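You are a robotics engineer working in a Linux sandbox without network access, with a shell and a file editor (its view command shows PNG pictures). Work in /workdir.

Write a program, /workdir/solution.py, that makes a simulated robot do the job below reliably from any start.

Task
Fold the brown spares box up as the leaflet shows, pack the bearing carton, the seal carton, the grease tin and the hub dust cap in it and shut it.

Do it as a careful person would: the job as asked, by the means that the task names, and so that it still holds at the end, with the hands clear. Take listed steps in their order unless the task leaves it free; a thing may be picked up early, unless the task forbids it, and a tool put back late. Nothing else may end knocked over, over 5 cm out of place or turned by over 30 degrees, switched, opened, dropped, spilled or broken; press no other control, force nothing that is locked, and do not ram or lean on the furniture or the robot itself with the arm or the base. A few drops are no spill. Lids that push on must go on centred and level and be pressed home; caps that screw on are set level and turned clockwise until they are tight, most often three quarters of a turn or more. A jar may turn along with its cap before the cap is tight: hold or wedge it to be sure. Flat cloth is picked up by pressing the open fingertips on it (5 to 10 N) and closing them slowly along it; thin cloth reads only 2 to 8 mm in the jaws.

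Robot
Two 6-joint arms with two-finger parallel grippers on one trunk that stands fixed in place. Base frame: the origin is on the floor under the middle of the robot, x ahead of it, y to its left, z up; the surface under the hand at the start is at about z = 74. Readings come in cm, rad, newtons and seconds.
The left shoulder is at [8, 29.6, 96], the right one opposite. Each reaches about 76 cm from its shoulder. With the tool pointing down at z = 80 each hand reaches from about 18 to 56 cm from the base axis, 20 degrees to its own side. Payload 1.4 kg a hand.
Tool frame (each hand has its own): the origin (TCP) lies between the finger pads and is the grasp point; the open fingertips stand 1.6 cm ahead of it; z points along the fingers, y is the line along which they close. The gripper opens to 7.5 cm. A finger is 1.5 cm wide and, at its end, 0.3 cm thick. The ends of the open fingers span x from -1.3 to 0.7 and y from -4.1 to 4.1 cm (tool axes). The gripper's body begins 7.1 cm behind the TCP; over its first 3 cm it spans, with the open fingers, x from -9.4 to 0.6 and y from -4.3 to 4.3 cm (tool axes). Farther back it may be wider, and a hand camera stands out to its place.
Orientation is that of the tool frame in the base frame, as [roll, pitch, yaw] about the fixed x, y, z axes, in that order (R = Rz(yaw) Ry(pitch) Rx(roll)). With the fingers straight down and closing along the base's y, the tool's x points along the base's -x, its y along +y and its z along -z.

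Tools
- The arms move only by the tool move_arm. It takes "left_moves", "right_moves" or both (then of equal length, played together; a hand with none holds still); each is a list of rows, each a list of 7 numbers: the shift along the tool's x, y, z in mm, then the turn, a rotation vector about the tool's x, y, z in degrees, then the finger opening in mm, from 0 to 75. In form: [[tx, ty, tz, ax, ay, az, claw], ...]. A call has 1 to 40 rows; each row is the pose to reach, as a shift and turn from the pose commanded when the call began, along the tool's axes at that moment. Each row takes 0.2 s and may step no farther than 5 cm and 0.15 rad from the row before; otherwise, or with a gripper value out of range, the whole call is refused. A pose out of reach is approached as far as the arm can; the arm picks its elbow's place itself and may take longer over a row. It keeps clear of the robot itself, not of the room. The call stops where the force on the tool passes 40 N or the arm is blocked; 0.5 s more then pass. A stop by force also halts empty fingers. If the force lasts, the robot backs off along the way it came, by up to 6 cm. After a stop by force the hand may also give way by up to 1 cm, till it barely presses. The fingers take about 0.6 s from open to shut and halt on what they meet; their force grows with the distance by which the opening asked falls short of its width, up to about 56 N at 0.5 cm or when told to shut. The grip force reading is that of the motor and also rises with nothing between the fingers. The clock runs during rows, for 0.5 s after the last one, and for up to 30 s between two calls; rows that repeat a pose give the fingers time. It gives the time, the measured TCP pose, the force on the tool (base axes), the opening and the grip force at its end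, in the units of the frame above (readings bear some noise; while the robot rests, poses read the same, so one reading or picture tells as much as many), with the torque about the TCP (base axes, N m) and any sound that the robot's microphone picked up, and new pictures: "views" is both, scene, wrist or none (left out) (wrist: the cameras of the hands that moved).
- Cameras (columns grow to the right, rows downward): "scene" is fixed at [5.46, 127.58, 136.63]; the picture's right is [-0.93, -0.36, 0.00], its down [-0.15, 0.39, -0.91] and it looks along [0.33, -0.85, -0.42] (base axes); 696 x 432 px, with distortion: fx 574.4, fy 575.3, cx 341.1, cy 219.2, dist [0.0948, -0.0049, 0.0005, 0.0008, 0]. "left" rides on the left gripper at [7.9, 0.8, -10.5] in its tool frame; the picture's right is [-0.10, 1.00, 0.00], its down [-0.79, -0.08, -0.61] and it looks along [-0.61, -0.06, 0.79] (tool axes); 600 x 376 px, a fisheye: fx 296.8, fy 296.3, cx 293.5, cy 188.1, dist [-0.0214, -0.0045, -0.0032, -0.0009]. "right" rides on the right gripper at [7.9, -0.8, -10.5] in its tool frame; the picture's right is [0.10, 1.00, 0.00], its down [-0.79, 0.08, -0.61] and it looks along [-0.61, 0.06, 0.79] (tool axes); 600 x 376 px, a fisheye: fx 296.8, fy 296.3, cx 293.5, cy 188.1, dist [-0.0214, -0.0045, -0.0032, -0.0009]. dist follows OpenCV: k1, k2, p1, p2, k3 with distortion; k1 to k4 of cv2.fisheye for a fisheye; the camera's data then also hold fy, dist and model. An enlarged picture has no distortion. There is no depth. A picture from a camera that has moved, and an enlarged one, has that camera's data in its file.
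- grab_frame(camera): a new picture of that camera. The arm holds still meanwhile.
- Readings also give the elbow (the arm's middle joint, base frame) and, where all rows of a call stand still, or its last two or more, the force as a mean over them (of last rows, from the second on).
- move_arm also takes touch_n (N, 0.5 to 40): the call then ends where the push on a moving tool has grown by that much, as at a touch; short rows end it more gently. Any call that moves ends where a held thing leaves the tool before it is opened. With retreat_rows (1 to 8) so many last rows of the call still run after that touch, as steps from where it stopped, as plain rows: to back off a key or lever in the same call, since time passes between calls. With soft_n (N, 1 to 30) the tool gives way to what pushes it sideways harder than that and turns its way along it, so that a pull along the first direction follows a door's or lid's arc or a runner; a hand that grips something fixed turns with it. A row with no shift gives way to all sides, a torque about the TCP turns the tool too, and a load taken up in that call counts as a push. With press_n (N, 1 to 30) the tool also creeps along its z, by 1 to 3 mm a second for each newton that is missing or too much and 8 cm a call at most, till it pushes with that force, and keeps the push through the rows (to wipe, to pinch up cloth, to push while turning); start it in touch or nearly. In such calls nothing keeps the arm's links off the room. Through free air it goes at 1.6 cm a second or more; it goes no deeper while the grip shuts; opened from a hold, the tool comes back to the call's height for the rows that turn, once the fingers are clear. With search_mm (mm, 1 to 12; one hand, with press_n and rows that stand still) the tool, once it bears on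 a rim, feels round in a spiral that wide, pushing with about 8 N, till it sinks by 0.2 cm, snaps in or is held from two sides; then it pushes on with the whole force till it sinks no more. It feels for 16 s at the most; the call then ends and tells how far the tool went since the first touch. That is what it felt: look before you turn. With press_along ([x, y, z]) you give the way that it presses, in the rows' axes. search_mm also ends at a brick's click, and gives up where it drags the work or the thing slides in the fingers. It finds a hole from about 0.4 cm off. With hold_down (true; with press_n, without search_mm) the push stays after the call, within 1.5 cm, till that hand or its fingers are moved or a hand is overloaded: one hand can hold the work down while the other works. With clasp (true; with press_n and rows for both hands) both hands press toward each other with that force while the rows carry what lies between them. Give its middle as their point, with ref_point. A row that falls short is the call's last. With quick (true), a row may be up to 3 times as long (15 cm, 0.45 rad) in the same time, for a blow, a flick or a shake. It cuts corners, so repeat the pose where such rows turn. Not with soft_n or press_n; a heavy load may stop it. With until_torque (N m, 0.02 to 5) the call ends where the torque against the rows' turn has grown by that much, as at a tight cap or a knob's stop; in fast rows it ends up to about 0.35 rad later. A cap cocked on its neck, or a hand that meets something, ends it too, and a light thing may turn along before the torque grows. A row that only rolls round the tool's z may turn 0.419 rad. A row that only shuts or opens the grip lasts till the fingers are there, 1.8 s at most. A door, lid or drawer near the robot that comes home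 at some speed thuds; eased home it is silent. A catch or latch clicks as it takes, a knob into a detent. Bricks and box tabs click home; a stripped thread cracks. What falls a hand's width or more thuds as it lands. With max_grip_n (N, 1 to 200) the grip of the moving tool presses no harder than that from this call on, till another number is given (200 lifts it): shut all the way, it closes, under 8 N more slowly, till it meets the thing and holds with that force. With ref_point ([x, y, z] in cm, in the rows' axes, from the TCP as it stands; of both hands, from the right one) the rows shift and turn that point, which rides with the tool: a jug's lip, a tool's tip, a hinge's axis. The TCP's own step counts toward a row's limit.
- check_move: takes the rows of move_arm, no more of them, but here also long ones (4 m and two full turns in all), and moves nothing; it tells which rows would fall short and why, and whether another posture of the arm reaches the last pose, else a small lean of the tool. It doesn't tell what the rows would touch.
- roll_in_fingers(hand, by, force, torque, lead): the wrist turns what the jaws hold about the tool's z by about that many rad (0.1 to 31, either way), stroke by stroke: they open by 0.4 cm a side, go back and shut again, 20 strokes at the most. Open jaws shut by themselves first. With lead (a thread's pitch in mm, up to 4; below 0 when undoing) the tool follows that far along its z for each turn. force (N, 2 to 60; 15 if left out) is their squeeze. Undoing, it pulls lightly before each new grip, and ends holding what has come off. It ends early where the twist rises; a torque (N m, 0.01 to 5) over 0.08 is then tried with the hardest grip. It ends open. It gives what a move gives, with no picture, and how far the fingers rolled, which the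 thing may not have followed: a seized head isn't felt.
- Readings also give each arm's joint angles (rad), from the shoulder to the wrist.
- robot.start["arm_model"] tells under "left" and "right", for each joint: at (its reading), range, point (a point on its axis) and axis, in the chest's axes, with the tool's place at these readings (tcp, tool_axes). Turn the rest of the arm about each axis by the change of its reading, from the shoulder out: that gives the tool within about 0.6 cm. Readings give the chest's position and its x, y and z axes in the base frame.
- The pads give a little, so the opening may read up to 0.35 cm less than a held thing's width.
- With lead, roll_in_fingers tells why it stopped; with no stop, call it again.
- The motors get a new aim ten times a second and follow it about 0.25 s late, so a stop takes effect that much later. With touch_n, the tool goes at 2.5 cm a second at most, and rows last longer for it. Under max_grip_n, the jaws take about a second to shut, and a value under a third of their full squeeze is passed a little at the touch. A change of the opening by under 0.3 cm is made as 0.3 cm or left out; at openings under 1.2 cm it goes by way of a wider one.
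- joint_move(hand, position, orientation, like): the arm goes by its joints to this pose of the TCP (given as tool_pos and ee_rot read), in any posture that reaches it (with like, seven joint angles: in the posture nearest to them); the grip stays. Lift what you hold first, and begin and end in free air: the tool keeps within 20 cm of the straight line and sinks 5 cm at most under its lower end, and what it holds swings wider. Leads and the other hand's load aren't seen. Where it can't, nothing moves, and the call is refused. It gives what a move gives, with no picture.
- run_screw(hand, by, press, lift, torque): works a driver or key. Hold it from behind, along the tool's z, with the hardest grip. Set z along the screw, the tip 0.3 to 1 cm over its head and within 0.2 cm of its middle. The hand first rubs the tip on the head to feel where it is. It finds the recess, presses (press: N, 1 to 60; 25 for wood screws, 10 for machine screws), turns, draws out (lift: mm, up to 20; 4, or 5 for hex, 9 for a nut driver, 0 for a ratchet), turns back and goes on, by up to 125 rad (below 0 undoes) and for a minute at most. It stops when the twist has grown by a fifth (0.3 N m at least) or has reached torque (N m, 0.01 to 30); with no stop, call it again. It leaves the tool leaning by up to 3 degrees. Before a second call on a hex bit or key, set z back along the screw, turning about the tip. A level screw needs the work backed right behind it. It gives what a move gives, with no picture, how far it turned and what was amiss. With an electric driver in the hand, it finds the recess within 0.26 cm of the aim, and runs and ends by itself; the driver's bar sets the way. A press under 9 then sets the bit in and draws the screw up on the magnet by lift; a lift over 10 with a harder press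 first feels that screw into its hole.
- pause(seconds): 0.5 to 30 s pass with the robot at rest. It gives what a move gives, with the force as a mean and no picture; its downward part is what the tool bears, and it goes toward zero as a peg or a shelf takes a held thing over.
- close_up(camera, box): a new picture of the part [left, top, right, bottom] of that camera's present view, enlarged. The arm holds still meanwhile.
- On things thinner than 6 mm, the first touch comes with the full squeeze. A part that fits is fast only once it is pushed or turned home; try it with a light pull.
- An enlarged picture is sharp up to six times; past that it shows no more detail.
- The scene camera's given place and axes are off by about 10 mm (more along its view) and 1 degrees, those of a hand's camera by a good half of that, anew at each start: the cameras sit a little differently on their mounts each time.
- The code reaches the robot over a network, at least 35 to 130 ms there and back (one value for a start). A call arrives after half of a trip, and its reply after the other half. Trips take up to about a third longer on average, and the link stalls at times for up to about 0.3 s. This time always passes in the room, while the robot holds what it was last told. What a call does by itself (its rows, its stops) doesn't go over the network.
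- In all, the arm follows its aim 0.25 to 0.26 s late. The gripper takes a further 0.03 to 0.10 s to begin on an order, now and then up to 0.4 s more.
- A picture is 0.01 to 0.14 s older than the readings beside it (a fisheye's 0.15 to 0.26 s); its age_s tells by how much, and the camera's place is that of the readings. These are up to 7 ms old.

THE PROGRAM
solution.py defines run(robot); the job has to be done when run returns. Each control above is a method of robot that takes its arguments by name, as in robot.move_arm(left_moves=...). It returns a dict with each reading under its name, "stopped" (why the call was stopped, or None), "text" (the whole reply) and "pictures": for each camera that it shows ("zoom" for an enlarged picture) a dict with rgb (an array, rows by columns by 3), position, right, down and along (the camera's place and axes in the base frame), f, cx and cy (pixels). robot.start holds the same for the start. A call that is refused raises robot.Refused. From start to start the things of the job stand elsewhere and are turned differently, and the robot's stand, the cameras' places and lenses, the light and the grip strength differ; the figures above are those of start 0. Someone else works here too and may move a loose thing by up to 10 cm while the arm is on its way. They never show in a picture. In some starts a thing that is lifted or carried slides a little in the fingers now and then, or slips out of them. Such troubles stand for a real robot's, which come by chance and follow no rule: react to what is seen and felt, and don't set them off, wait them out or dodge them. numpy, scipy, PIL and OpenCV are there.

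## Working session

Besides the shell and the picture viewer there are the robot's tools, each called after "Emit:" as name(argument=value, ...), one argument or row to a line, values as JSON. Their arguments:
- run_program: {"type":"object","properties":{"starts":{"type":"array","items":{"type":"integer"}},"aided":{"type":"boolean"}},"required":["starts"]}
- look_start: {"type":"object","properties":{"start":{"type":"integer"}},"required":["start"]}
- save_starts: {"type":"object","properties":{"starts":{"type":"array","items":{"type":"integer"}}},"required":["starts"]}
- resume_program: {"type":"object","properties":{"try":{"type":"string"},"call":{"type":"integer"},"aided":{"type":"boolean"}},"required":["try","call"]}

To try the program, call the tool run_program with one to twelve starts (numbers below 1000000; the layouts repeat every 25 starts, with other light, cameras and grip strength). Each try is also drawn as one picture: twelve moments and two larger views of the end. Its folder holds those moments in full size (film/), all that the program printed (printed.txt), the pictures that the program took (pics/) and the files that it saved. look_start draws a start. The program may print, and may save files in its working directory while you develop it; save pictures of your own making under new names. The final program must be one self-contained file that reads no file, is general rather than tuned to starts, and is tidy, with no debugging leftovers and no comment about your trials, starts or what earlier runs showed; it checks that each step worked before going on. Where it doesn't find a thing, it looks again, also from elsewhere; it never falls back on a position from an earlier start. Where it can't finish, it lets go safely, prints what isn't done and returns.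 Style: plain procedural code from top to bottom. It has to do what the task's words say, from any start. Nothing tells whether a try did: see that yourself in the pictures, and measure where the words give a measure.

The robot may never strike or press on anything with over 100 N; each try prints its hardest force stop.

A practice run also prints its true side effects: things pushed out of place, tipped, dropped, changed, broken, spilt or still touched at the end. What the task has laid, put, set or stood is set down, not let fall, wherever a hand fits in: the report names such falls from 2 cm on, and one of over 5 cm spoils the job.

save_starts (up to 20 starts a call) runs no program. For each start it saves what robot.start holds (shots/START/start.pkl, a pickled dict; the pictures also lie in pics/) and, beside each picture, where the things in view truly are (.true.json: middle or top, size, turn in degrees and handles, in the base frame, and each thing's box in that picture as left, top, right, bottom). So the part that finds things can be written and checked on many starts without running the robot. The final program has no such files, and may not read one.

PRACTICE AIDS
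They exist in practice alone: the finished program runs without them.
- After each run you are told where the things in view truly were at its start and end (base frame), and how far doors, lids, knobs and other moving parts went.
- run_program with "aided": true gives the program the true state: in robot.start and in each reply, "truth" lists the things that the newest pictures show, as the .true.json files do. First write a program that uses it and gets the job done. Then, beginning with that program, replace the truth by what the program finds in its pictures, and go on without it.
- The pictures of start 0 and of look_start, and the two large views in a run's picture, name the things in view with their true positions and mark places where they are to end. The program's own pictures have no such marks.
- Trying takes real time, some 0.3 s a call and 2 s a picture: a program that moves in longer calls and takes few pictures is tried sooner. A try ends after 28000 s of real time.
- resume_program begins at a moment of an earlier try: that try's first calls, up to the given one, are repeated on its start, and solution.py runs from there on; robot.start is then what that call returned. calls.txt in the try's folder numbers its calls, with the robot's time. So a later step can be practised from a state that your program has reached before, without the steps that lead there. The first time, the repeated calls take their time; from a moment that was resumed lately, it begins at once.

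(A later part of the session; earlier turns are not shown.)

```bash
cd /workdir && cat src/a_arm.py
```

```text
"""Fold the brown spares box as its leaflet shows, pack the four parts and shut it.

Lengths are in cm. The box frame has its origin on the table under the middle of the floor panel,
y toward the lid and x toward the side wall that is nearer to the robot. It is left-handed when the
lid lies to the robot's left, so that both cases are the same with the hands swapped.
"""
import re
from itertools import product

import cv2
import numpy as np
from scipy.ndimage import gaussian_filter, map_coordinates, median_filter
from scipy.optimize import least_squares
from scipy.spatial import cKDTree
from scipy.spatial.distance import cdist
from scipy.spatial.transform import Rotation

TABLE, BODY_FRONT, BODY_TOP, NEAR_LIMIT, FAR_LIMIT = 74.0, 15.5, 89.5, 26.0, 70.0
HANDS = ("left", "right")
SIDE = {"left": 1, "right": -1}
OTHER = {"left": "right", "right": "left"}
STATE = {}
ARM = {}


class Failed(Exception):
    """A step could not be done."""


# ---------------------------------------------------------------- geometry

def turn(vector):
    return cv2.Rodrigues(np.asarray(vector, float))[0]


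def turn_vector(matrix):
    return Rotation.from_matrix(matrix).as_rotvec()


def about(axis, degrees):
    return turn(unit(axis) * np.radians(degrees))


def unit(vector):
    return np.asarray(vector, float) / np.linalg.norm(vector)


def pose(position, rotation=np.eye(3)):
    matrix = np.eye(4)
    matrix[:3, :3], matrix[:3, 3] = rotation, position
    return matrix


def nudge(six):
    return pose(six[:3], turn(six[3:]))


def inverse(matrix):
    return pose(-matrix[:3, :3].T @ matrix[:3, 3], matrix[:3, :3].T)


def carry(matrix, points):
    return np.asarray(points, float) @ matrix[:3, :3].T + matrix[:3, 3]


def blend(a, b, share):
    return pose(a[:3, 3] + share * (b[:3, 3] - a[:3, 3]),
                a[:3, :3] @ turn(share * turn_vector(a[:3, :3].T @ b[:3, :3])))


def raised(tool, height):
    return pose(height * Z) @ tool


def backed(tool, distance):
    return tool @ pose(-distance * Z)


def gap(a, b):
    """Distance and angle (rad) between two poses."""
    return np.linalg.norm(a[:3, 3] - b[:3, 3]), np.linalg.norm(turn_vector(a[:3, :3].T @ b[:3, :3]))


def on_table(x, y, yaw):
    return pose([x, y, TABLE], about(Z, yaw))


def wrap(degrees):
    return (degrees + 180) % 360 - 180


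X, Y, Z = np.eye(3)
DOWN = np.diag([-1.0, 1.0, -1.0])

# ---------------------------------------------------------------- arm model

JOINT_RANGE = np.array([[-2.58, 3.01], [-1.53, 2.05], [0.45, 3.05], [-1.535, 1.535], [0.04, 3.1], [-2.059, 2.059]])
STIFFNESS = np.array([80.0, 80.0, 80.0, 10.0, 10.0, 10.0])
MOST_TRAIL = 13.8  # the arm counts as blocked when the tool trails its command by 15 cm
# Expected size of each error of an arm: foot (6), joint zeros (6), hand on the wrist (6), play (6), sag (6).
ERROR_SIZE = np.r_[[0.5] * 3, [0.012] * 3, [0.012] * 6, [1.2] * 3, [0.06] * 3, [0.002] * 6,
                   0.0, 0.002, 0.002, 0.012, 0.012, 0.0] + 1e-6
# Balls (x, y, z, radius) that hold the hand behind its fingers, in the tool frame.
HAND_BALLS = np.array([(x, y, -7.8, 1.3) for x in (-0.8, -4.4, -8) for y in (-4, -1.4, 1.4, 4)] +
                      [(-4.4, 0, -10, 3), (-4.4, 0, -13.3, 3), (-4.4, 0, -16.6, 3.8), (1.5, 0, -11, 1.8), (4.8, 0, -11.2, 1.6),
                       (8.3, 0, -11.5, 1.8)])


def joint_lines(hand):
    """A point on each joint's axis, the axis and the joint's reading with the upper arm upright and the tool down."""
    s = SIDE[hand]
    return [((6, 30 * s, 92), -s * Z, 0), ((8, 30 * s, 96), Y, 0), ((8, 30 * s, 122.4), Y, np.pi / 2),
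            ((32.5, 30 * s, 128.4), Y, np.pi / 2), ((32.5, 30 * s, 121), s * X, np.pi / 2), ((32.5, 30 * s, 117.5), s * Z, 0)]


def chain(hand, q):
    """Tool pose and joint axes (point, direction) of the ideal arm."""
    link, axes = np.eye(4), []
    for (point, axis, zero), angle in zip(joint_lines(hand), q):
        axes.append((carry(link, point), link[:3, :3] @ axis))
        rotation = turn(axis * (angle - zero))
        link = link @ pose(point - rotation @ point, rotation)
    return link @ pose([28.1, 30 * SIDE[hand], 104.37], DOWN), axes


def joint_angles(hand, tool):
    """Joint angles of the ideal arm for a tool pose; the elbow is stretched where it is too far."""
    s = SIDE[hand]
    wrist = carry(tool, [-4.4, 0, -16.63]) - [6, 30 * s, 96]
    heading = np.arctan2(wrist[1], wrist[0])
    back = turn(-heading * Z)
    wrist, x, z = back @ wrist, back @ tool[:3, 0], back @ tool[:3, 2]
    link = unit([z[0], 0, z[2]])
    reach = wrist - 7.4 * link - 2 * X
    upper, fore = 26.4, np.hypot(24.5, 6)
    bend = np.arccos(np.clip((reach[0] ** 2 + reach[2] ** 2 - upper ** 2 - fore ** 2) / (2 * upper * fore), -1, 1))
    q2 = np.arctan2(reach[0], reach[2]) - np.arctan2(fore * np.sin(bend), upper + fore * np.cos(bend))
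    q3 = bend + np.arctan2(6, 24.5)
    q4 = np.arctan2(link[0], link[2]) % (2 * np.pi) - q2 - q3
    x0 = np.array([link[2], 0, -link[0]])
    return np.array([-s * heading, q2, q3, q4, np.pi / 2 + s * np.arcsin(z[1]),
                     -s * np.arctan2(x @ np.cross(z, x0), x @ x0)])


def slack(q):
    """How far the joints are from their ends (rad)."""
    return min(np.min(q - JOINT_RANGE[:, 0]), np.min(JOINT_RANGE[:, 1] - q))


def bearing(hand, point):
    return np.degrees(np.arctan2(point[1] - 30 * SIDE[hand], point[0] - 6))


def span(hand, point):
    return np.hypot(point[0] - 6, point[1] - 30 * SIDE[hand])


def gravity_load(tool, axes):
    wrist = carry(tool, [-4.4, 0, -16.63])
    masses = [((axes[1][0] + axes[2][0]) / 2, 1.4, 2), ((axes[2][0] + axes[3][0]) / 2, 1.0, 3),
              ((axes[3][0] + wrist) / 2, 0.45, 4), (wrist + 5 * tool[:3, 2], 1.0, 6)]
    return np.array([sum(0.0981 * mass * ((at[0] - point[0]) * axis[1] - (at[1] - point[1]) * axis[0])
                         for at, mass, link in masses if link > j) for j, (point, axis) in enumerate(axes)])


def leverage(hand, q, point):
    """Joint torques (N m) for each newton along the base axes at a point of the tool."""
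    tool, axes = chain(hand, q)
    return np.array([np.cross(axis, carry(tool, point) - at) for at, axis in axes]) / 100


def give(hand, q, point, push):
    """How far the joints (rad) and the tool (cm) give way when a point of the tool pushes with a force."""
    bend = leverage(hand, q, point) @ push / STIFFNESS
    return bend, gap(chain(hand, q)[0], chain(hand, q + bend)[0])[0]


def true_tool(hand, q, lean, errors=None):
    """Where the tool really is at joint readings q, the joints having last moved the way of lean."""
    e = ARM[hand]["errors"] if errors is None else errors
    foot, wrist = pose([6, 30 * SIDE[hand], 92]), pose([-4.4, 0, -12])
    bent = q + e[6:12] + (e[18:24] - 0.002) * lean + e[24:30] * gravity_load(*chain(hand, q))
    return foot @ nudge(e[:6]) @ inverse(foot) @ chain(hand, bent)[0] @ wrist @ nudge(e[12:18]) @ inverse(wrist)


def solve(hand, target):
    """Joint readings at which the real tool is at the target."""
    ideal = target @ ARM[hand]["warp"]
    for _ in range(3):
        q = joint_angles(hand, ideal)
        ARM[hand]["warp"] = inverse(true_tool(hand, q, 0)) @ chain(hand, q)[0]
        ideal = target @ ARM[hand]["warp"]
    return joint_angles(hand, ideal)


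def read_tool(hand):
    reading = STATE["reading"]
    return pose(reading[hand + "_tool_pos"], Rotation.from_euler("xyz", reading[hand + "_ee_rot"]).as_matrix())


def read_joints(hand):
    return joint_angles(hand, read_tool(hand))


def read_lean(hand):
    return np.tanh((joint_angles(hand, ARM[hand]["command"]) - read_joints(hand)) / 0.006)


def tool_now(hand):
    return true_tool(hand, read_joints(hand), read_lean(hand))


def opening(hand):
    return STATE["reading"][hand + "_opening"]


# ---------------------------------------------------------------- motion

def call(name, **arguments):
    try:
        reply = getattr(STATE["robot"], name)(**arguments)
    except STATE["robot"].Refused as refusal:
        raise Failed(f"{name} was refused: {refusal}")
    if "time_s" in reply:
        STATE["reading"] = reply
    STATE["clicks"] += sum(line.count("click") for line in re.findall(r"heard:.*", reply["text"]))
    return reply


def start_arms(robot):
    STATE.update(robot=robot, reading=robot.start, clicks=0)
    for hand in HANDS:
        ARM[hand] = dict(errors=np.zeros(30), warp=np.eye(4), command=read_tool(hand), aim=read_tool(hand),
                         q=read_joints(hand), lean=np.zeros(6), grip=10 * min(opening(hand), 7.5),
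                         push=np.zeros(3), touch=1.6 * Z, load=np.zeros((0, 4)),
                         friction=np.array([0.005, 0.016, 0.012, 0.011, 0.009, 0.009]), lost=False, stops=0)


def play(tracks, may_stop=False, **options):
    """Run joint tracks {hand: [(q, grip, push), ...]}, one row per entry, leading each joint by its friction and load."""
    length = max(len(track) for track in tracks.values())
    rows = {}
    for hand, track in tracks.items():
        arm, rows[hand] = ARM[hand], []
        for q, grip, push in track + track[-1:] * (length - len(track)):
            arm["lean"] = np.clip(arm["lean"] + (q - arm["q"]) / 0.002, -1, 1)
            arm["q"], arm["grip"], arm["push"] = q, grip, push
            led = q + (arm["friction"] + 0.002 - arm["errors"][18:24]) * arm["lean"]
            if push.any():
                bend, trail = give(hand, q, arm["touch"], push)
                led = led + bend * min(1, MOST_TRAIL / trail)
            rows[hand].append((chain(hand, np.clip(led, *JOINT_RANGE.T))[0], grip))
        arm["row"] = rows[hand][-1]
    done = 0
    while done < length:
        for hand in HANDS:  # a stop also ends the push of the hand that holds the work down
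            if hand not in rows and ARM[hand]["push"].any() and gap(ARM[hand]["command"], ARM[hand]["row"][0])[0] > 0.1:
                rows[hand] = [ARM[hand]["row"]] * length
        steps, reached, at = {hand: [] for hand in rows}, [], {hand: ARM[hand]["command"] for hand in rows}
        for i in range(done, length):
            parts = int(max(max(np.divide(gap(at[hand], rows[hand][i][0]), (4.8, 0.145))) for hand in rows)) + 1
            reached += [i] * (parts - 1) + [i + 1]
            for hand in rows:
                goal, grip = rows[hand][i]
                steps[hand] += [(blend(at[hand], goal, (k + 1) / parts), grip) for k in range(parts)]
                at[hand] = goal
        moves = {}
        for hand in steps:
            shifts = [(inverse(ARM[hand]["command"]) @ goal, grip) for goal, grip in steps[hand][:40]]
            moves[hand + "_moves"] = [[*map(float, 10 * shift[:3, 3]), *map(float, np.degrees(turn_vector(shift[:3, :3]))),
                                       float(grip)] for shift, grip in shifts]
            ARM[hand]["command"] = steps[hand][:40][-1][0]
        reply = call("move_arm", views="none", **moves, **options)
        done, stop = reached[:40][-1], reply["stopped"] or ""
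        if stop or "out of reach" in reply["text"]:
            print("cut short:", stop or reply["text"][:300])  # dev
            for hand in HANDS if stop else steps:
                ARM[hand].update(command=read_tool(hand), lost=True)
            row = re.search(r"row (\d+)", stop)
            if "held thing left" in stop and row:
                done = reached[min(int(row[1]), len(reached)) - 1]
                continue
            for hand in tracks:
                ARM[hand]["stops"] += np.linalg.norm(ARM[hand]["push"]) > 20 and "force" in stop
                ARM[hand].update(aim=tool_now(hand), q=read_joints(hand), push=np.zeros(3))
            if may_stop:
                return
            raise Failed("a move was cut short: " + (stop or "out of reach"))


def find_command(hand):
    """After a stop the commanded pose is known only roughly: set it anew, in free air."""
    if ARM[hand]["lost"]:
        command = ARM[hand]["command"]
        call("joint_move", hand=hand, position=command[:3, 3].tolist(),
             orientation=Rotation.from_matrix(command[:3, :3]).as_euler("xyz").tolist())
        ARM[hand]["lost"] = False


def go(paths, speed=8.0, rest=0, **options):
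    """Follow straight lines through {hand: [pose or (pose, grip, push), ...]} at speed cm/s, the hands in step."""
    tracks = {hand: [] for hand in paths}
    now = {hand: (ARM[hand]["aim"], ARM[hand]["grip"], ARM[hand]["push"]) for hand in paths}
    for i in range(max(map(len, paths.values()))):
        goals = {}
        for hand, path in paths.items():
            goal = path[min(i, len(path) - 1)]
            goal = goal if isinstance(goal, tuple) else (goal,)
            goals[hand] = goal + now[hand][len(goal):]
        lengths = [max(*np.multiply(gap(now[hand][0], goal), (1, 14)), abs(grip - now[hand][1]) / 20,
                       np.linalg.norm(push - now[hand][2]) / 8) for hand, (goal, grip, push) in goals.items()]
        count = max(1, int(np.ceil(max(lengths) / (0.2 * speed) - 1e-6)))
        for hand, (goal, grip, push) in goals.items():
            for share in np.arange(1, count + 1) / count:
                q = solve(hand, blend(now[hand][0], goal, share))
                if slack(q) < -0.12:
                    raise Failed(f"the {hand} hand is at the end of its reach")
                tracks[hand].append((q, now[hand][1] + share * (grip - now[hand][1]), now[hand][2] + share * (push - now[hand][2])))
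        now = goals
    for hand in paths:
        ARM[hand]["aim"] = now[hand][0]
    play({hand: track + track[-1:] * rest for hand, track in tracks.items()}, **options)


def finger_balls(width):
    """Balls (x, y, z, radius) that hold the fingers at an opening, in the tool frame."""
    one = np.array([(0, 0.3, 0.9, 0.8), (-0.3, 0.5, -1.2, 1), (-2.3, 0.4, -0.9, 0.8), (-0.5, 0.9, -3.5, 1.3),
                    (-4.4, 0.5, -2.9, 1.1), (-0.8, 1.1, -5.7, 1.5), (-4.4, 1.1, -5.5, 1.6), (-8, 1, -5.2, 1.5)])
    one[:, 1] += width / 2
    return np.vstack([one, one * [1, -1, 1, 1]])


def arm_balls(hand, track, width):
    """Centres (for each row of joint angles) and radii of balls that hold the arm and what it carries."""
    track = np.atleast_2d(track)
    link, links = np.eye(4), []
    for (point, axis, zero), angles in zip(joint_lines(hand), track.T):
        step = np.tile(np.eye(4), (len(track), 1, 1))
        step[:, :3, :3] = Rotation.from_rotvec(np.outer(angles - zero, axis)).as_matrix()
        step[:, :3, 3] = point - step[:, :3, :3] @ point
        link = link @ step
        links.append(link)
    s = SIDE[hand]
    hand_balls = np.vstack([finger_balls(width), HAND_BALLS, ARM[hand]["load"]])
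    tool = pose([28.1, 30 * s, 104.37], DOWN) @ inverse(ARM[hand]["warp"])
    parts = [(1, [(8, 30 * s, z, 4.8) for z in (109, 116, 122.4)]),
             (2, [(8 + 24.5 * share, 30 * s, 122.4 + 6 * share, 4) for share in np.linspace(0.2, 1, 6)]),
             (3, [(32.5, 30 * s, 124.5, 3.4), (35.5, 30 * s, 121, 4), (38.5, 30 * s, 121, 4)]),
             (5, np.c_[carry(tool, hand_balls[:, :3]), hand_balls[:, 3]])]
    centres = [np.einsum("nij,mj->nmi", links[i][:, :3], np.c_[np.array(balls)[:, :3], np.ones(len(balls))]) for i, balls in parts]
    return np.concatenate(centres, 1), np.concatenate([np.array(balls)[:, 3] for _, balls in parts])


def from_body(points):
    """How far points are from the robot's body."""
    return np.hypot(np.maximum(points[..., 0] - BODY_FRONT, 0), np.maximum(points[..., 2] - BODY_TOP, 0))


def clearance(hand, track, width, things):
    """For each row of joint angles: the least distance to the things, the table, the robot's body and the other arm."""
    centres, radii = arm_balls(hand, track, width)
    others, other_radii = arm_balls(OTHER[hand], ARM[OTHER[hand]]["q"], ARM[OTHER[hand]]["grip"] / 10)
    arms = cdist(centres.reshape(-1, 3), others[0]) - other_radii
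    body = from_body(centres)
    near = [things.query(centres, distance_upper_bound=9)[0] - 0.3, centres[..., 2] - TABLE + 1, body - 1,
            FAR_LIMIT - centres[..., 0], arms.min(1).reshape(body.shape) - 1.5]
    return np.min(np.min(near, 0) - radii, 1)


def joint_track(stops, step):
    stops = np.array(stops)
    return np.vstack([np.linspace(a, b, int(np.abs(b - a).max() / step) + 1, endpoint=False)
                      for a, b in zip(stops, stops[1:])] + [stops[-1]])


def route(hand, goal, width):
    """Joint angles to pass on the way to a pose, the shortest found that keeps clear of everything."""
    things, random = cKDTree(obstacles()), np.random.default_rng(0)
    begin, end = ARM[hand]["q"], solve(hand, goal)
    if slack(end) < -0.02:
        raise Failed(f"a pose is out of the {hand} hand's reach")
    width = max(width, ARM[hand]["grip"] / 10)
    first, last = clearance(hand, [begin, end], width, things)

    def above(q, height):
        return joint_angles(hand, raised(chain(hand, q)[0], height))

    def spare(stops):
        track = joint_track(stops, 0.04)
        travel = 0.04 * np.arange(len(track))
        wanted = np.minimum(2.0, np.minimum(first + 5 * travel, last + 5 * travel[::-1]) - 0.3)
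        return np.min(clearance(hand, track, width, things) - wanted)

    ways = [[begin, end]]
    for up, down in product((0, 5, 12, 20), repeat=2):
        ways.append([begin, above(begin, up), above(end, down), end])
    for _ in range(400):
        up, down = random.choice((0, 5, 12), 2)
        middle = begin + random.uniform(0.2, 0.8) * (end - begin) + random.normal(0, (0.4, 0.3, 0.3, 0.4, 0.4, 0.6))
        ways.append([begin, above(begin, up), middle, above(end, down), end])
    ways = [way for way in ways if all(slack(q) > min(0.03, slack(begin), slack(end)) - 0.01 for q in way)]
    ways.sort(key=lambda way: np.linalg.norm(np.diff(way, axis=0) * (3, 3, 2, 1, 1, 0.5), axis=1).sum())
    best = (-99, None)
    for way in ways:
        best = max(best, (spare(way), way), key=lambda entry: entry[0])
        if best[0] >= 0:
            break
    if best[0] < 0: print(f"  route {hand} spare {best[0]:.1f} ends {first:.1f} {last:.1f}")  # dev
    if best[0] < -1.7:
        raise Failed(f"the {hand} arm found no free way")
    return best[1]


def swing(hand, goal, grip=None, rest=1):
    """Move freely to a pose, by the joints and round everything in the way."""
    find_command(hand)
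    grip = ARM[hand]["grip"] if grip is None else grip
    track = joint_track(route(hand, goal, grip / 10), 0.09)
    ends = [track[-1] + share * (track[-2] - track[-1]) for share in (0.4, 0.1)] + [track[-1]] * (1 + rest)
    ARM[hand]["aim"] = goal
    play({hand: [(q, grip, np.zeros(3)) for q in [*track[1:-1], *ends]]})
    if max(np.divide(gap(read_tool(hand), ARM[hand]["command"]), (3.5, 0.12))) > 1:
        print("  off its command", hand, np.round(gap(read_tool(hand), ARM[hand]["command"]), 2))  # dev
        ARM[hand]["lost"] = True
        find_command(hand)


def hand_pose(hand, tip, lean_out=0.0, lean_side=0.0, roll=0.0):
    """Fingertips at a point, turned in degrees from pointing down with the camera toward the shoulder."""
    rotation = about(Z, bearing(hand, tip)) @ about(Y, -lean_out) @ about(X, lean_side) @ about(Z, roll) @ DOWN
    return backed(pose(tip, rotation), 1.6)


def rest_pose(hand):
    return hand_pose(hand, [28, 38 * SIDE[hand], 98])


def to_rest(hand):
    if gap(ARM[hand]["aim"], rest_pose(hand))[0] > 2:
        swing(hand, rest_pose(hand), rest=0)


def back_off():
    """Stop pressing, loosen the grips and lift the hands clear of the work."""
    for hand in HANDS:
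        ARM[hand].update(touch=1.6 * Z, load=np.zeros((0, 4)))
        tool = tool_now(hand)
        if tool[2, 3] < TABLE + 22:
            grip = min(10 * opening(hand) + 15, 75)
            for path in ([(tool, grip, 0 * Z), tool, backed(tool, 4)], [raised(backed(tool, 4), 5)]):
                try:
                    go({hand: path}, speed=6)
                except Failed as failure:
                    print(failure)
```

```bash
cd /workdir && cat src/d_fold.py
```

```text
# ---------------------------------------------------------------- hand poses in the box frame

def aim_at(at, along, camera, point=(0, 0, 1.6)):
    """Pose of a tool that points along a way, its camera to one side and its point at a place (all box frame)."""
    z = unit(along)
    x = unit(camera - np.dot(camera, z) * z)
    return box_frame() @ pose(at, np.column_stack([x, BOX["mirror"] * np.cross(z, x), z])) @ pose(-np.asarray(point, float))


def slant(toward, degrees):
    """A way that leans from straight down toward a level way."""
    return np.sin(np.radians(degrees)) * unit(toward) - np.cos(np.radians(degrees)) * Z


def astride(way, at, tilt, point=(0, 0, 1.6)):
    """Pose of jaws that close across a crease, the fingers tilted outward over it and leaning along it."""
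    along = slant(way["out"], tilt) * np.cos(np.radians(way["lean"])) + way["toward"] * np.sin(np.radians(way["lean"]))
    return aim_at(at + way["shift"] * way["toward"], along, -way["toward"], point)


def inner_tip(way, width):
    """The middle of the rounded end of the finger that is on the floor panel's side, in the tool frame."""
    side = -np.sign(astride(way, 0 * Z, 0)[:3, 1] @ from_box(way["out"]))
    return np.array([0.5 * np.sign(way["lean"]), side * (width / 2 + 0.16), 1.44])


def outer_tip(way, width):
    return inner_tip(way, width) * [1, -1, 1]


def on_panel(name, angle, inside):
    """The point so far inside the free edge of a panel that is folded by the angle."""
    panel, angles = PANELS[name], dict.fromkeys(PANELS, 0.0)
    angles[name] = angle
    return carry(panel_frames(angles)[name], panel["crease"] + (panel["length"] - inside) * panel["out"])


def box_dots(but=None):
    frames = panel_frames(BOX["angles"])
    return np.vstack([carry(box_frame() @ frames[name], panel["dots"]) for name, panel in PANELS.items() if name != but])


def room(hand, tool, dots):
    """How well a pose suits an arm: the least of its margins to joint ends, the robot's body, the table and the dots."""
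    q = solve(hand, tool)
    balls = np.vstack([HAND_BALLS, (-8.4, 0, -5.2, 1.5)])
    link = about(Z, -SIDE[hand] * np.degrees(q[0])) @ about(Y, np.degrees(sum(q[1:4]))) @ Z
    centres = np.vstack([carry(tool, balls[:, :3]), carry(tool, [-4.4, 0, -16.63]) - 7.4 * link])
    radii = np.r_[balls[:, 3], 3.5]
    body = from_body(centres) - radii
    things = cdist(centres, dots).min(1) - radii
    return min(25 * (slack(q) - 0.05), body.min() - 2, 5 * (np.min(centres[:, 2] - radii) - TABLE - 0.4), 4 * (things.min() - 0.4))


def best_way(name, spots, places, leans, press=0):
    """The hand, its side, lean and place along a crease that leave the most room at the spots (point, tilt) and can press."""
    out, best = PANELS[name]["out"], dict(margin=-99, score=-99)
    shifts = [box_frame(place) @ inverse(box_frame()) for place in places]
    dots = [carry(shift, box_dots(name)) for shift in shifts]
    aside = 4 if name.endswith("side") else 2 if name == "inner wall" else 3.5
    for hand, toward, lean, shift in product(HANDS, (np.cross(out, Z), np.cross(Z, out)), leans, (0, aside, -aside)):
        way = dict(hand=hand, out=out, toward=toward, lean=lean, shift=shift)
        q = joint_angles(hand, astride(way, *spots[-1]))
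        cost, margin = 0.04 * abs(lean) + 0.1 * abs(shift) + 0.7 * give(hand, q, 1.6 * Z, -press * Z)[1], 6
        for (at, tilt), i in product(spots, range(len(places))):
            if margin - cost > best["score"]:
                margin = min(margin, room(hand, shifts[i] @ astride(way, at, tilt), dots[i]))
        if margin - cost > best["score"]:
            best = dict(way, margin=margin, score=margin - cost)
    show(name, best)  # dev
    return best


def come_over(way, tool, grip):
    """Send the other hand to its rest, bring this one to a pose over the box and see that the box is still there."""
    if way.get("margin", 0) < -3:
        raise Failed("the panel is out of reach")
    to_rest(OTHER[way["hand"]])
    swing(way["hand"], tool, grip, rest=2)
    check_box(way["hand"])


def expect_card(hand):
    if not 0.08 < opening(hand) < 0.9:
        raise Failed(f"the {hand} hand missed the card")


def hold_down(hand, at, force, along, camera, check=False):
    """Press the shut fingertips on a point of the box and leave them there."""
    tool = aim_at(np.asarray(at, float), along, camera)
    swing(hand, raised(tool, 8), 0, rest=2)
    if check:
        check_box(hand)
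    go({hand: [raised(tool, 1)]})
    go({hand: [tool] + [(tool, 0, -share * force * Z) for share in (0.3, 0.6, 1)]}, speed=4)


def let_go(hand):
    tool = ARM[hand]["aim"]
    go({hand: [(tool, 0, 0 * Z), raised(tool, 1), raised(backed(tool, 7), 1)]})


# ---------------------------------------------------------------- sliding the box to where the hands reach a step best

SIDES = ("near side", "far side")
# Where the box lies (x, y, turn) for each step, for a lid that lies to the right.
STATIONS = FOR_SIDES, FOR_FRONT, FOR_WINGS, FOR_LID = (42, -3, 134), (40, 5.2, 167), (30.3, 18, 226), (39, 2.5, 202)


def change_to(station):
    """The slide and turn that bring the box to a station."""
    x, y, yaw = station
    change = np.array([x, y, yaw] if BOX["mirror"] > 0 else [x, -y, 180 - yaw]) - BOX["place"]
    return np.r_[change[:2], wrap(change[2])]


def swept_ground():
    """Points on the table that the box passes over on its way through all the stations."""
    stops = [BOX["place"]] + [BOX["place"] + change_to(station) for station in STATIONS]
    flat = np.vstack([panel["dots"] for panel in PANELS.values()])
    return cKDTree(np.vstack([carry(box_frame(place), flat)[:, :2] for a, b in zip(stops, stops[1:]) for place in np.linspace(a, b, 8)]))


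def is_at(station):
    """Whether the box lies at a station. When something was just out of reach, it has to lie there more exactly."""
    change, share = change_to(station), 0.3 if STATE.pop("out of reach", False) else 1
    return np.linalg.norm(change[:2]) < 2 * share and abs(change[2]) < 4.5 * share


def slide_flat(change):
    """Press a fingertip on each end of the flat blank and slide it along the table."""
    spots = [[(0, -17.7), (11.4, -12), (-11.4, -12), (0, -11.8)], [(0, 34), (-10.4, 26), (10.4, 26), (0, 28), (0, 20)]]
    dots, paths = box_dots(), {}
    for share in (1, 0.7, 0.4):
        places, paths = [BOX["place"] + part * change for part in np.linspace(0, share, 7)], {}
        for hand, choices in zip(BOX["hands"], spots):
            for spot in choices:
                tips = [carry(box_frame(place), (*spot, 0.3)) for place in places]
                path = [hand_pose(hand, tip, np.clip(2.5 * (span(hand, tip) - 40), 0, 40)) for tip in tips]
                if hand not in paths and min(room(hand, tool, dots) for tool in path) > 1:
                    paths[hand] = path
                    print("  slide", hand, spot, share)  # dev
        if len(paths) == 2:
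            break
    else:
        raise Failed("the flat box is out of reach")
    to_rest(HANDS[1])
    for hand, path in paths.items():
        swing(hand, raised(path[0], 4), 0)
    go({hand: [raised(path[0], 1), path[0], (path[0], 0, -8 * Z)] for hand, path in paths.items()}, speed=4)
    for hand, path in paths.items():
        ways = np.gradient([tool[:3, 3] for tool in path], axis=0)
        paths[hand] = [(tool, 0, 3.5 * way / (np.linalg.norm(way) + 0.1) - 8 * Z) for tool, way in zip(path, ways)]
    go(paths, speed=6, rest=2)
    go({hand: [(path[-1][0], 0, 0 * Z), raised(path[-1][0], 5)] for hand, path in paths.items()})
    BOX["place"] = BOX["place"] + 0.85 * share * change


def slide_to(station, handles=SIDES):
    """Slide the box to a station: by a side wall, once one stands. In a locked box it is eased outward, out of the wing's way."""
    change, outward = change_to(station), 3 * (BOX["angles"]["front wall"] > 82)
    handles = [name for name in handles if BOX["angles"][name] > 55]
    if not handles:
        return slide_flat(change)
    places, ways = [BOX["place"] + share * change for share in np.linspace(0, 1, 9)], []
    for name in handles:
        at, tilt = on_panel(name, BOX["angles"][name], 2), min(BOX["angles"][name], 88) - 90 - outward
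        ways.append(dict(best_way(name, [(at, tilt), (at + 5 * Z, tilt)], places[::4], (0, 15, -15, 30)), at=at, tilt=tilt))
    way = max(ways, key=lambda way: way["score"])
    hand, tool = way["hand"], astride(way, way["at"], way["tilt"])
    come_over(way, raised(backed(tool, 3.5), 2), 35)
    go({hand: [backed(tool, 3.5), tool, (tool, 0)]}, speed=6, rest=2, max_grip_n=200)
    expect_card(hand)
    path = [box_frame(place) @ inverse(box_frame()) @ tool for place in places]
    BOX["place"] = places[-1]
    go({hand: [raised(tool, 0.15) for tool in path] + path[-1:]}, speed=9, rest=2)
    go({hand: [(path[-1], 30), backed(path[-1], 5)]})


# ---------------------------------------------------------------- folding a panel whose neighbour lies on the table

def pinch_up(name):
    """Press one fingertip on the neighbour, close the other on the panel's edge and tilt the hand, which lifts the edge.

    Tells whether the edge was felt between the fingers all the way up."""
    length, edge, start = PANELS[name]["length"], on_panel(name, 0, 0), on_panel(name, 0, 3.5)
    way = best_way(name, [(on_panel(name, 57, length / 2), 57), (start + 5 * Z, -5), (start, -5)], [BOX["place"]], (0, 8, -8, 14, 20), 26)
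    hand, inward, width, shut = way["hand"], -from_box(way["out"]), length + 1.15, 10 * length - 7
    wide, firm, held_to = width + 0.8, 26 - 2 * min(ARM[hand]["stops"], 2), 0

    def at(height, tilt, width, inside):
        return astride(way, edge - (inside + 0.16) * way["out"] + height * Z, tilt, inner_tip(way, width))

    come_over(way, at(5.5, -5, wide, width), 10 * wide)
    ARM[hand]["touch"] = inner_tip(way, 3)
    go({hand: [at(1.2, -5, wide, width)]})
    go({hand: [at(0.5, -4.5, wide, width)] + [(at(0.4, -3.5, wide, width), 10 * wide, -push * Z) for push in (6, 13, 19, firm - 3)]},
       speed=3, rest=1)
    go({hand: [(at(0.4, -3.5, width, width), shut)]}, speed=30, rest=5, max_grip_n=20)
    for tilt, press, push, rest in ((3, firm, 7, 0), (11, firm, 7, 0), (20, firm, 5, 3), (21, 18, 2, 3), (22, 13, 0, 3),
                                    (40, 20, 1, 0), (57, 14, 0, 1), (30, 12, 0, 0)):
        width = opening(hand)
        if tilt in (21, 22) and width < shut / 10 + 0.7:
            continue  # the fingertip has slid into the crease already
        ARM[hand]["touch"] = inner_tip(way, width)
        go({hand: [(at(0.3, tilt, width, width + 0.008 * min(tilt, 44)), shut, push * inward - press * Z)]}, speed=4, rest=rest)
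        if tilt == 57: tell("pinched", hand)  # dev
        if STATE["reading"][hand + "_finger_force"] < 2.5 and opening(hand) < shut / 10 + 0.25:
            break
        held_to = max(held_to, tilt)
    width = opening(hand)
    go({hand: [(at(0.3, tilt, width, width + 0.3), 10 * width + 2, -8 * Z), (at(0.3, tilt, width + 1.5, width + 0.3), 10 * width + 15),
               (at(0.4, tilt, width + 1.5, width + 0.3), 10 * width + 15, 0 * Z), at(4.5, 10, width + 1.5, width + 0.3)]}, speed=6)
    ARM[hand]["touch"] = 1.6 * Z
    return held_to == 57


def lift(name):
    """Tell whether a panel stands high enough to be taken by its faces, and pinch it up if not.

    A small angle is hard to see, so after one good pinch or two poor ones the panel gets the benefit of the doubt."""
    if BOX["angles"][name] > (7 if BOX["pinched"][name] >= 1 else 33):
        BOX["angles"][name] = max(BOX["angles"][name], 24)
        return True
    BOX["pinched"][name] += 1 if pinch_up(name) else 0.5
    return False


def face_grip(name, way, angle):
    """Pose that holds a panel by its faces at an angle; below 68 degrees the jaws scissor it."""
    tilt = max(angle - 90, -22)
    across = 2.0 * np.sin(np.radians(90 + tilt - angle))
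    return astride(way, on_panel(name, angle, 2.0) + across / 2 * slant(way["out"], 90 + tilt), tilt)


def grip_and_bend(name, way, most):
    """Take a lifted panel by its faces and bend it to the angle most."""
    hand, begin, press = way["hand"], BOX["angles"][name], -6 * Z
    tool, width = face_grip(name, way, begin), 20 * np.sin(np.radians(max(68 - begin, 0)))
    come_over(way, raised(backed(tool, 2.5), 3), width + 16)
    BOX["pinched"][name] = 0
    go({hand: [backed(tool, 2.5), tool]}, speed=5, rest=1)
    go({hand: [(tool, width + 3), (tool, 0, press / 2)]}, speed=4, rest=1, max_grip_n=20)
    go({hand: [(face_grip(name, way, angle), 0, press) for angle in np.linspace(begin, max(begin, 68), 7)[1:]]},
       speed=4, rest=2, max_grip_n=200)
    expect_card(hand)
    go({hand: [face_grip(name, way, angle) for angle in np.linspace(max(begin, 68), most, 10)[1:]]}, speed=7, rest=3)
    expect_card(hand)


def crease(name):
    """Bend a lifted panel right over and bear down on it, so that it springs back only to upright: a wing a little past it."""
    begin, (most, last, force) = BOX["angles"][name], (150, 93, 24) if name.endswith("side") else (154, 99, 18)
    first = (on_panel(name, begin, 1.2), max(begin - 90, -22))
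    spots = [(on_panel(name, most, 2), most - 90), (first[0] + 4 * Z, first[1]), first, (on_panel(name, 105, 2), 15)]
    way = best_way(name, spots, [BOX["place"]], (0, 15, -15, 30))
    hand, inward = way["hand"], -from_box(way["out"])
    grip_and_bend(name, way, most)
    tool = face_grip(name, way, most)
    go({hand: [(tool, 0, 6 * inward - 15 * Z), (tool, 0, 7 * inward - force * Z)]}, speed=5, rest=25, may_stop=True)
    tell("hard", hand)  # dev
    go({hand: [(tool, 0, -6 * Z)]})
    *path, tool = [face_grip(name, way, angle) for angle in np.linspace(most, last, 6)[1:]]
    go({hand: [*path, tool, (tool, 0, 0 * Z), (tool, 35), tool, backed(tool, 4)]})
    BOX["angles"].update({other: -17 for other, panel in PANELS.items() if panel["parent"] == name}, **{name: most - 62})


# ---------------------------------------------------------------- the ears

def ear_grip(name, angle, flip):
    """Pose that holds an ear by its faces from above, the camera toward the ear's end (flip 1) or its crease (-1)."""
    panel = PANELS[name]
    frame = panel_frames({**BOX["angles"], name: angle, panel["parent"]: 87})[name]
    up = PANELS[panel["parent"]]["out"]
    at = carry(frame, panel["crease"] + (3.8 + 0.5 * flip) * panel["out"] + 0.8 * up)
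    return aim_at(at, frame[:3, :3] @ -up, flip * frame[:3, :3] @ panel["out"])


def turn_ear(name, hand):
    """Roll an ear inward and keep it there a while, so that it springs back only as far as its wall's place."""
    most = 162 if "back" in name else 152
    begin, dots, best = BOX["angles"][name], box_dots(), (0, 0)
    for flip in (1, -1):
        for angle in np.linspace(begin, most, 60):
            if room(hand, ear_grip(name, angle, flip), dots) < -1.2:
                break
            best = max(best, (angle, flip))
    most, flip = best
    print("  ear", name, hand, flip, round(most))  # dev
    if most < 125:
        raise Failed(f"the {name} is out of reach")
    tool = ear_grip(name, begin, flip)
    swing(hand, raised(tool, 4.5), 32)
    go({hand: [backed(tool, 2.5), tool, (tool, 0)]}, speed=6, rest=2, max_grip_n=200)
    expect_card(hand)
    go({hand: [ear_grip(name, angle, flip) for angle in np.linspace(begin, most, 16)[1:]]}, speed=9, rest=25)
    tell("ear", hand)  # dev
    BOX["angles"][name] = most - 65
    *path, tool = [ear_grip(name, angle, flip) for angle in np.linspace(most, most - 63, 7)[1:]]
    go({hand: [*path, tool, (tool, 24), tool, backed(tool, 5)]}, speed=9)


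def turn_ears(names, hand):
    """Turn ears in with one hand while the other holds the end of the box that is on its own side."""
    holder = OTHER[hand]
    at = np.array([0, -11 if holder == BOX["hands"][0] else 29, 0.3])
    to_rest(hand)
    hold_down(holder, at, 10, slant(-at[1] * Y, 20), carry(inverse(box_frame()), [6, 30 * SIDE[holder], TABLE]) - at, check=True)
    for name in names:
        turn_ear(name, hand)
    let_go(holder)


# ---------------------------------------------------------------- the front wall

LATCHED = {"front wall": 90, "wall top": 84, "inner wall": 96, "near front ear": 90, "far front ear": 90}


def front_way(shift):
    return dict(hand=BOX["hands"][0], out=-Y, toward=-X, lean=0, shift=shift)


def hold_floor():
    hold_down(BOX["hands"][1], (1.5, 2.8, 0.3), 22, slant(-Y, 25), X)


def raise_front():
    """Bend the inner wall over, then pull the front wall upright by it."""
    way = front_way(0)
    hand = way["hand"]

    def grip(front, total):
        frame = panel_frames({**BOX["angles"], "front wall": front, "wall top": 0, "inner wall": total - front})["inner wall"]
        return astride(way, carry(frame, [0, -18.24, 0.15]), total - 90)

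    grip_and_bend("inner wall", way, 120)
    go({hand: [(grip(0, total), 0, 0 * Z) for total in (110, 100)]})
    BOX["angles"]["inner wall"] = 100
    hold_floor()
    for low, high, push in ((0, 30, 4 * Z), (30, 88, 4 * from_box(Y) + 4 * Z)):
        go({hand: [(grip(front, 100 + front / 22), 0, push) for front in np.linspace(low, high, 7)[1:]]}, speed=6, rest=1)
    tell("front up", hand)  # dev
    tool = grip(55, 112)
    go({hand: [(grip(77, 107), 0, 0 * Z), grip(66, 109), tool, (tool, 45), tool, backed(tool, 4.5)]})
    BOX["angles"].update({"front wall": 40, "inner wall": 56})
    let_go(OTHER[hand])


def roll_over():
    """Push the front wall upright with one finger, roll the inner wall down with the other and press till the tabs click."""
    way, inward = front_way(-4), from_box(Y)
    hand = way["hand"]

    def at(y, z, tilt, width, push=0, down=0, lean=0):
        tool = astride(dict(way, lean=lean), np.array([0, y - 9.15, z]), tilt, outer_tip(way, width))
        return tool, 10 * width, push * inward - down * Z

    def rolled(angle, push, down):
        cos, sin = np.cos(np.radians(angle)), np.sin(np.radians(angle))
        outer = np.array([-0.56, 3.0])
        across = np.array([-0.52 - 3.2 * cos + 0.31 * sin, 6.11 + 3.2 * sin + 0.31 * cos]) - outer
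        return at(*outer, -np.degrees(np.arctan2(across[1], across[0])), np.linalg.norm(across) - 0.32, push, down)

    to_rest(OTHER[hand])
    swing(hand, at(-9, 13, -35, 5)[0], 50, rest=2)
    check_box(hand)
    hold_floor()
    go({hand: [at(-11, 9, -45, 5), at(-10, 3.2, -52, 5), at(-6, 3.2, -52, 5, 1), at(-3, 3.2, -52, 5, 1, 1)]})
    go({hand: [rolled(160, 1, 2)] + [rolled(angle, 0, 5 if angle < 200 else 8) for angle in range(170, 230, 10)]}, speed=4, rest=2)
    go({hand: [at(-0.4, 2.7, -5, 2.2, 1, 8)]}, speed=3, rest=1)
    go({hand: [(at(-0.3, 2.6, 0, 0.96)[0], 0, -8 * Z)]}, speed=3, rest=4, max_grip_n=200)
    tell("pinched", hand)  # dev
    STATE["clicks"] = 0
    if opening(hand) < 1.3:
        tool = at(-0.3, 1.3, 0, 0.96, lean=-18)[0]
        go({hand: [(at(-0.3, 1.8, 0, 0.96, lean=-10)[0], 13, -3 * Z)]}, speed=4, rest=1)
        ARM[hand]["touch"] = np.array([-8.5, 0, -6.1])
        go({hand: [(tool, 13, -force * Z) for force in (8, 18, 25)]}, speed=3, rest=2)
        seating = 2  # strokes of the jaws that follow the clicks and work the tabs right down
        for grip in (7.5, 7, 6, 0, 0, 0):
            if seating:
                clicked = STATE["clicks"] >= 2
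                go({hand: [(tool, 0 if clicked else grip)]}, speed=30, rest=5)
                go({hand: [(tool, 13)]}, speed=30, rest=5)
                seating -= clicked
                tell(f"cycle {grip}", hand)  # dev
        go({hand: [(tool, 13, 0 * Z)]}, speed=5)
        ARM[hand]["touch"] = 1.6 * Z
    tool = ARM[hand]["aim"]
    go({hand: [(tool, 30, 0 * Z), raised(tool, 9)]})
    if STATE["clicks"]:
        BOX["angles"].update(LATCHED)
    let_go(OTHER[hand])


# ---------------------------------------------------------------- the back wall and the lid

def raise_lid():
    """Take the flap and by it fold the lid's crease, then the back wall's, then the flap's own."""
    holder, hand = BOX["hands"]
    way = dict(hand=hand, out=Y, toward=-X, lean=38, shift=0)

    def grip(back, lid, flap, pull=0):
        frames = panel_frames({**BOX["angles"], "back wall": back, "lid": lid, "lid flap": flap})
        tool = astride(way, carry(frames["lid flap"], [0, 34.3, 0.15]), back + lid + flap - 90)
        return tool, 0, pull * from_box(frames["lid"][:3, 1])

    grip_and_bend("lid flap", way, 68)
    go({hand: [grip(0, 0, 68)]})
    BOX["angles"]["lid flap"] = 68
    hold_down(holder, (0, 11.5, 0.3), 15, slant(Y, 20), about(Z, 300) @ X)
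    go({hand: [(grip(0, lid, 70 - lid)[0], 0, 2 * Z) for lid in (10, 20, 30, 40, 55)]}, speed=6, rest=1)
    go({hand: [grip(0, 40, 30), grip(0, 22, 48)]}, speed=6)
    BOX["angles"].update({"lid": 22, "lid flap": 48})
    let_go(holder)
    hold_down(holder, (0, -2, 0.3), 22, [0.05, 0.63, -1], -Y)
    go({hand: [grip(0, 35, 35), grip(0, 50, 20), grip(20, 50, 0, 5), grip(45, 42, -15, 4), grip(70, 32, -15, 5), grip(88, 25, -15, 6)]},
       speed=6, rest=2)
    go({hand: [grip(65, 22, -5), grip(45, 18, 15), grip(33, 14, 40), grip(33, 14, 70), grip(33, 14, 105)]}, rest=2)
    tool = grip(36, 18, 55)[0]
    go({hand: [tool, (tool, 35), tool, backed(tool, 5)]})
    BOX["angles"].update({"back wall": 24, "lid": 23, "lid flap": 51})
    let_go(holder)


def on_top(z, tilt, width, down):
    """Waypoint with one fingertip on the front of the lid and the other over the wall top, which ends the push."""
    way = dict(out=Y, toward=-X, lean=0, shift=0)
    return astride(way, np.array([0, -6.3, z]), tilt, outer_tip(way, width)), 10 * width, -down * Z


def shut_lid():
    """One hand pushes the back wall and the lid over and backs them; the other tucks the flap in and presses the lid home."""
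    front, rear = BOX["hands"]
    forward, way = -from_box(Y), dict(out=Y, toward=-X, lean=0, shift=0)
    leaning = dict(way, lean=25)

    def behind(y, z, tilt, width=0, push=0):
        return astride(leaning, np.array([0, y, z]), tilt, inner_tip(leaning, width)), 10 * width, push * forward

    def backing(y, tilt, push):
        return astride(leaning, np.array([0, y, 3.4]), tilt, outer_tip(leaning, 7.3)), 73, push * forward

    def fork(lid, flap, push=0):
        frames = panel_frames({**BOX["angles"], "back wall": 90, "lid": lid, "lid flap": flap})
        lower = carry(frames["lid flap"], [0, 34.75, -0.16])
        across = carry(frames["lid"], [0, 30.25, -0.16]) - lower
        width = np.linalg.norm(across) - 0.32
        tool = astride(way, lower, np.degrees(np.arctan2(across[2], across[1])), inner_tip(way, width))
        return tool, 10 * width, push * from_box(frames["lid flap"][:3, 2])

    stop = astride(way, np.array([0, -9.6, 3.5]), 55)
    come_over(dict(hand=front), raised(backed(stop, 4), 5), 0)
    swing(rear, behind(26, 7, -55)[0], 0)
    go({front: [backed(stop, 3), stop], rear: [behind(23, 7.3, -63), behind(19, 7.5, -70)]})
    go({front: [stop, (stop, 0, -1.5 * forward)], rear: [behind(14, 8.5, -68, 0, 2), behind(9.2, 10, -68, 0, 2)]}, speed=6, rest=1)
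    go({rear: [backing(12, -68, 1), backing(9.6, -66, 2), backing(9.5, -44, 2)]}, speed=4, rest=1)
    tell("backed")  # dev
    go({front: [(backed(stop, 6), 40, 0 * Z), raised(backed(stop, 6), 11), raised(fork(54, 51)[0], 3)]})
    steps = ((63, 51, 0), (65, 78, 2.5), (69, 98, 4.5), (71, 104, 5), (78, 103, 4.5))
    go({front: [fork(*step) for step in steps], rear: [backing(9.5, -44, 1 + 0.6 * step[2]) for step in steps]}, speed=3, rest=1)
    tell("tucked", front)  # dev
    go({front: [on_top(8.9, 20, 3.2, 1), on_top(7, 0, 2.3, 3), on_top(5.8, 0, 2.3, 8)], rear: [backing(9.5, -44, 1)]}, speed=4, rest=3)
    go({front: [on_top(6, 0, 2.3, 0), on_top(14, 0, 2.3, 0), on_top(22, 0, 2.3, 0)],
        rear: [backing(14, -55, 0), behind(20, 8, -62), behind(26, 7, -55)]})
    BOX["angles"].update({"back wall": 44, "lid": 25})  # the arms keep clear of an open lid till it is seen to be shut


def press_lid():
    hand = BOX["hands"][0]
    come_over(dict(hand=hand), on_top(14, 0, 2.3, 0)[0], 23)
    go({hand: [on_top(7, 0, 2.3, 3), on_top(5.8, 0, 2.3, 8)]}, speed=4, rest=3)
    go({hand: [on_top(6, 0, 2.3, 0), on_top(14, 0, 2.3, 0)]})
```

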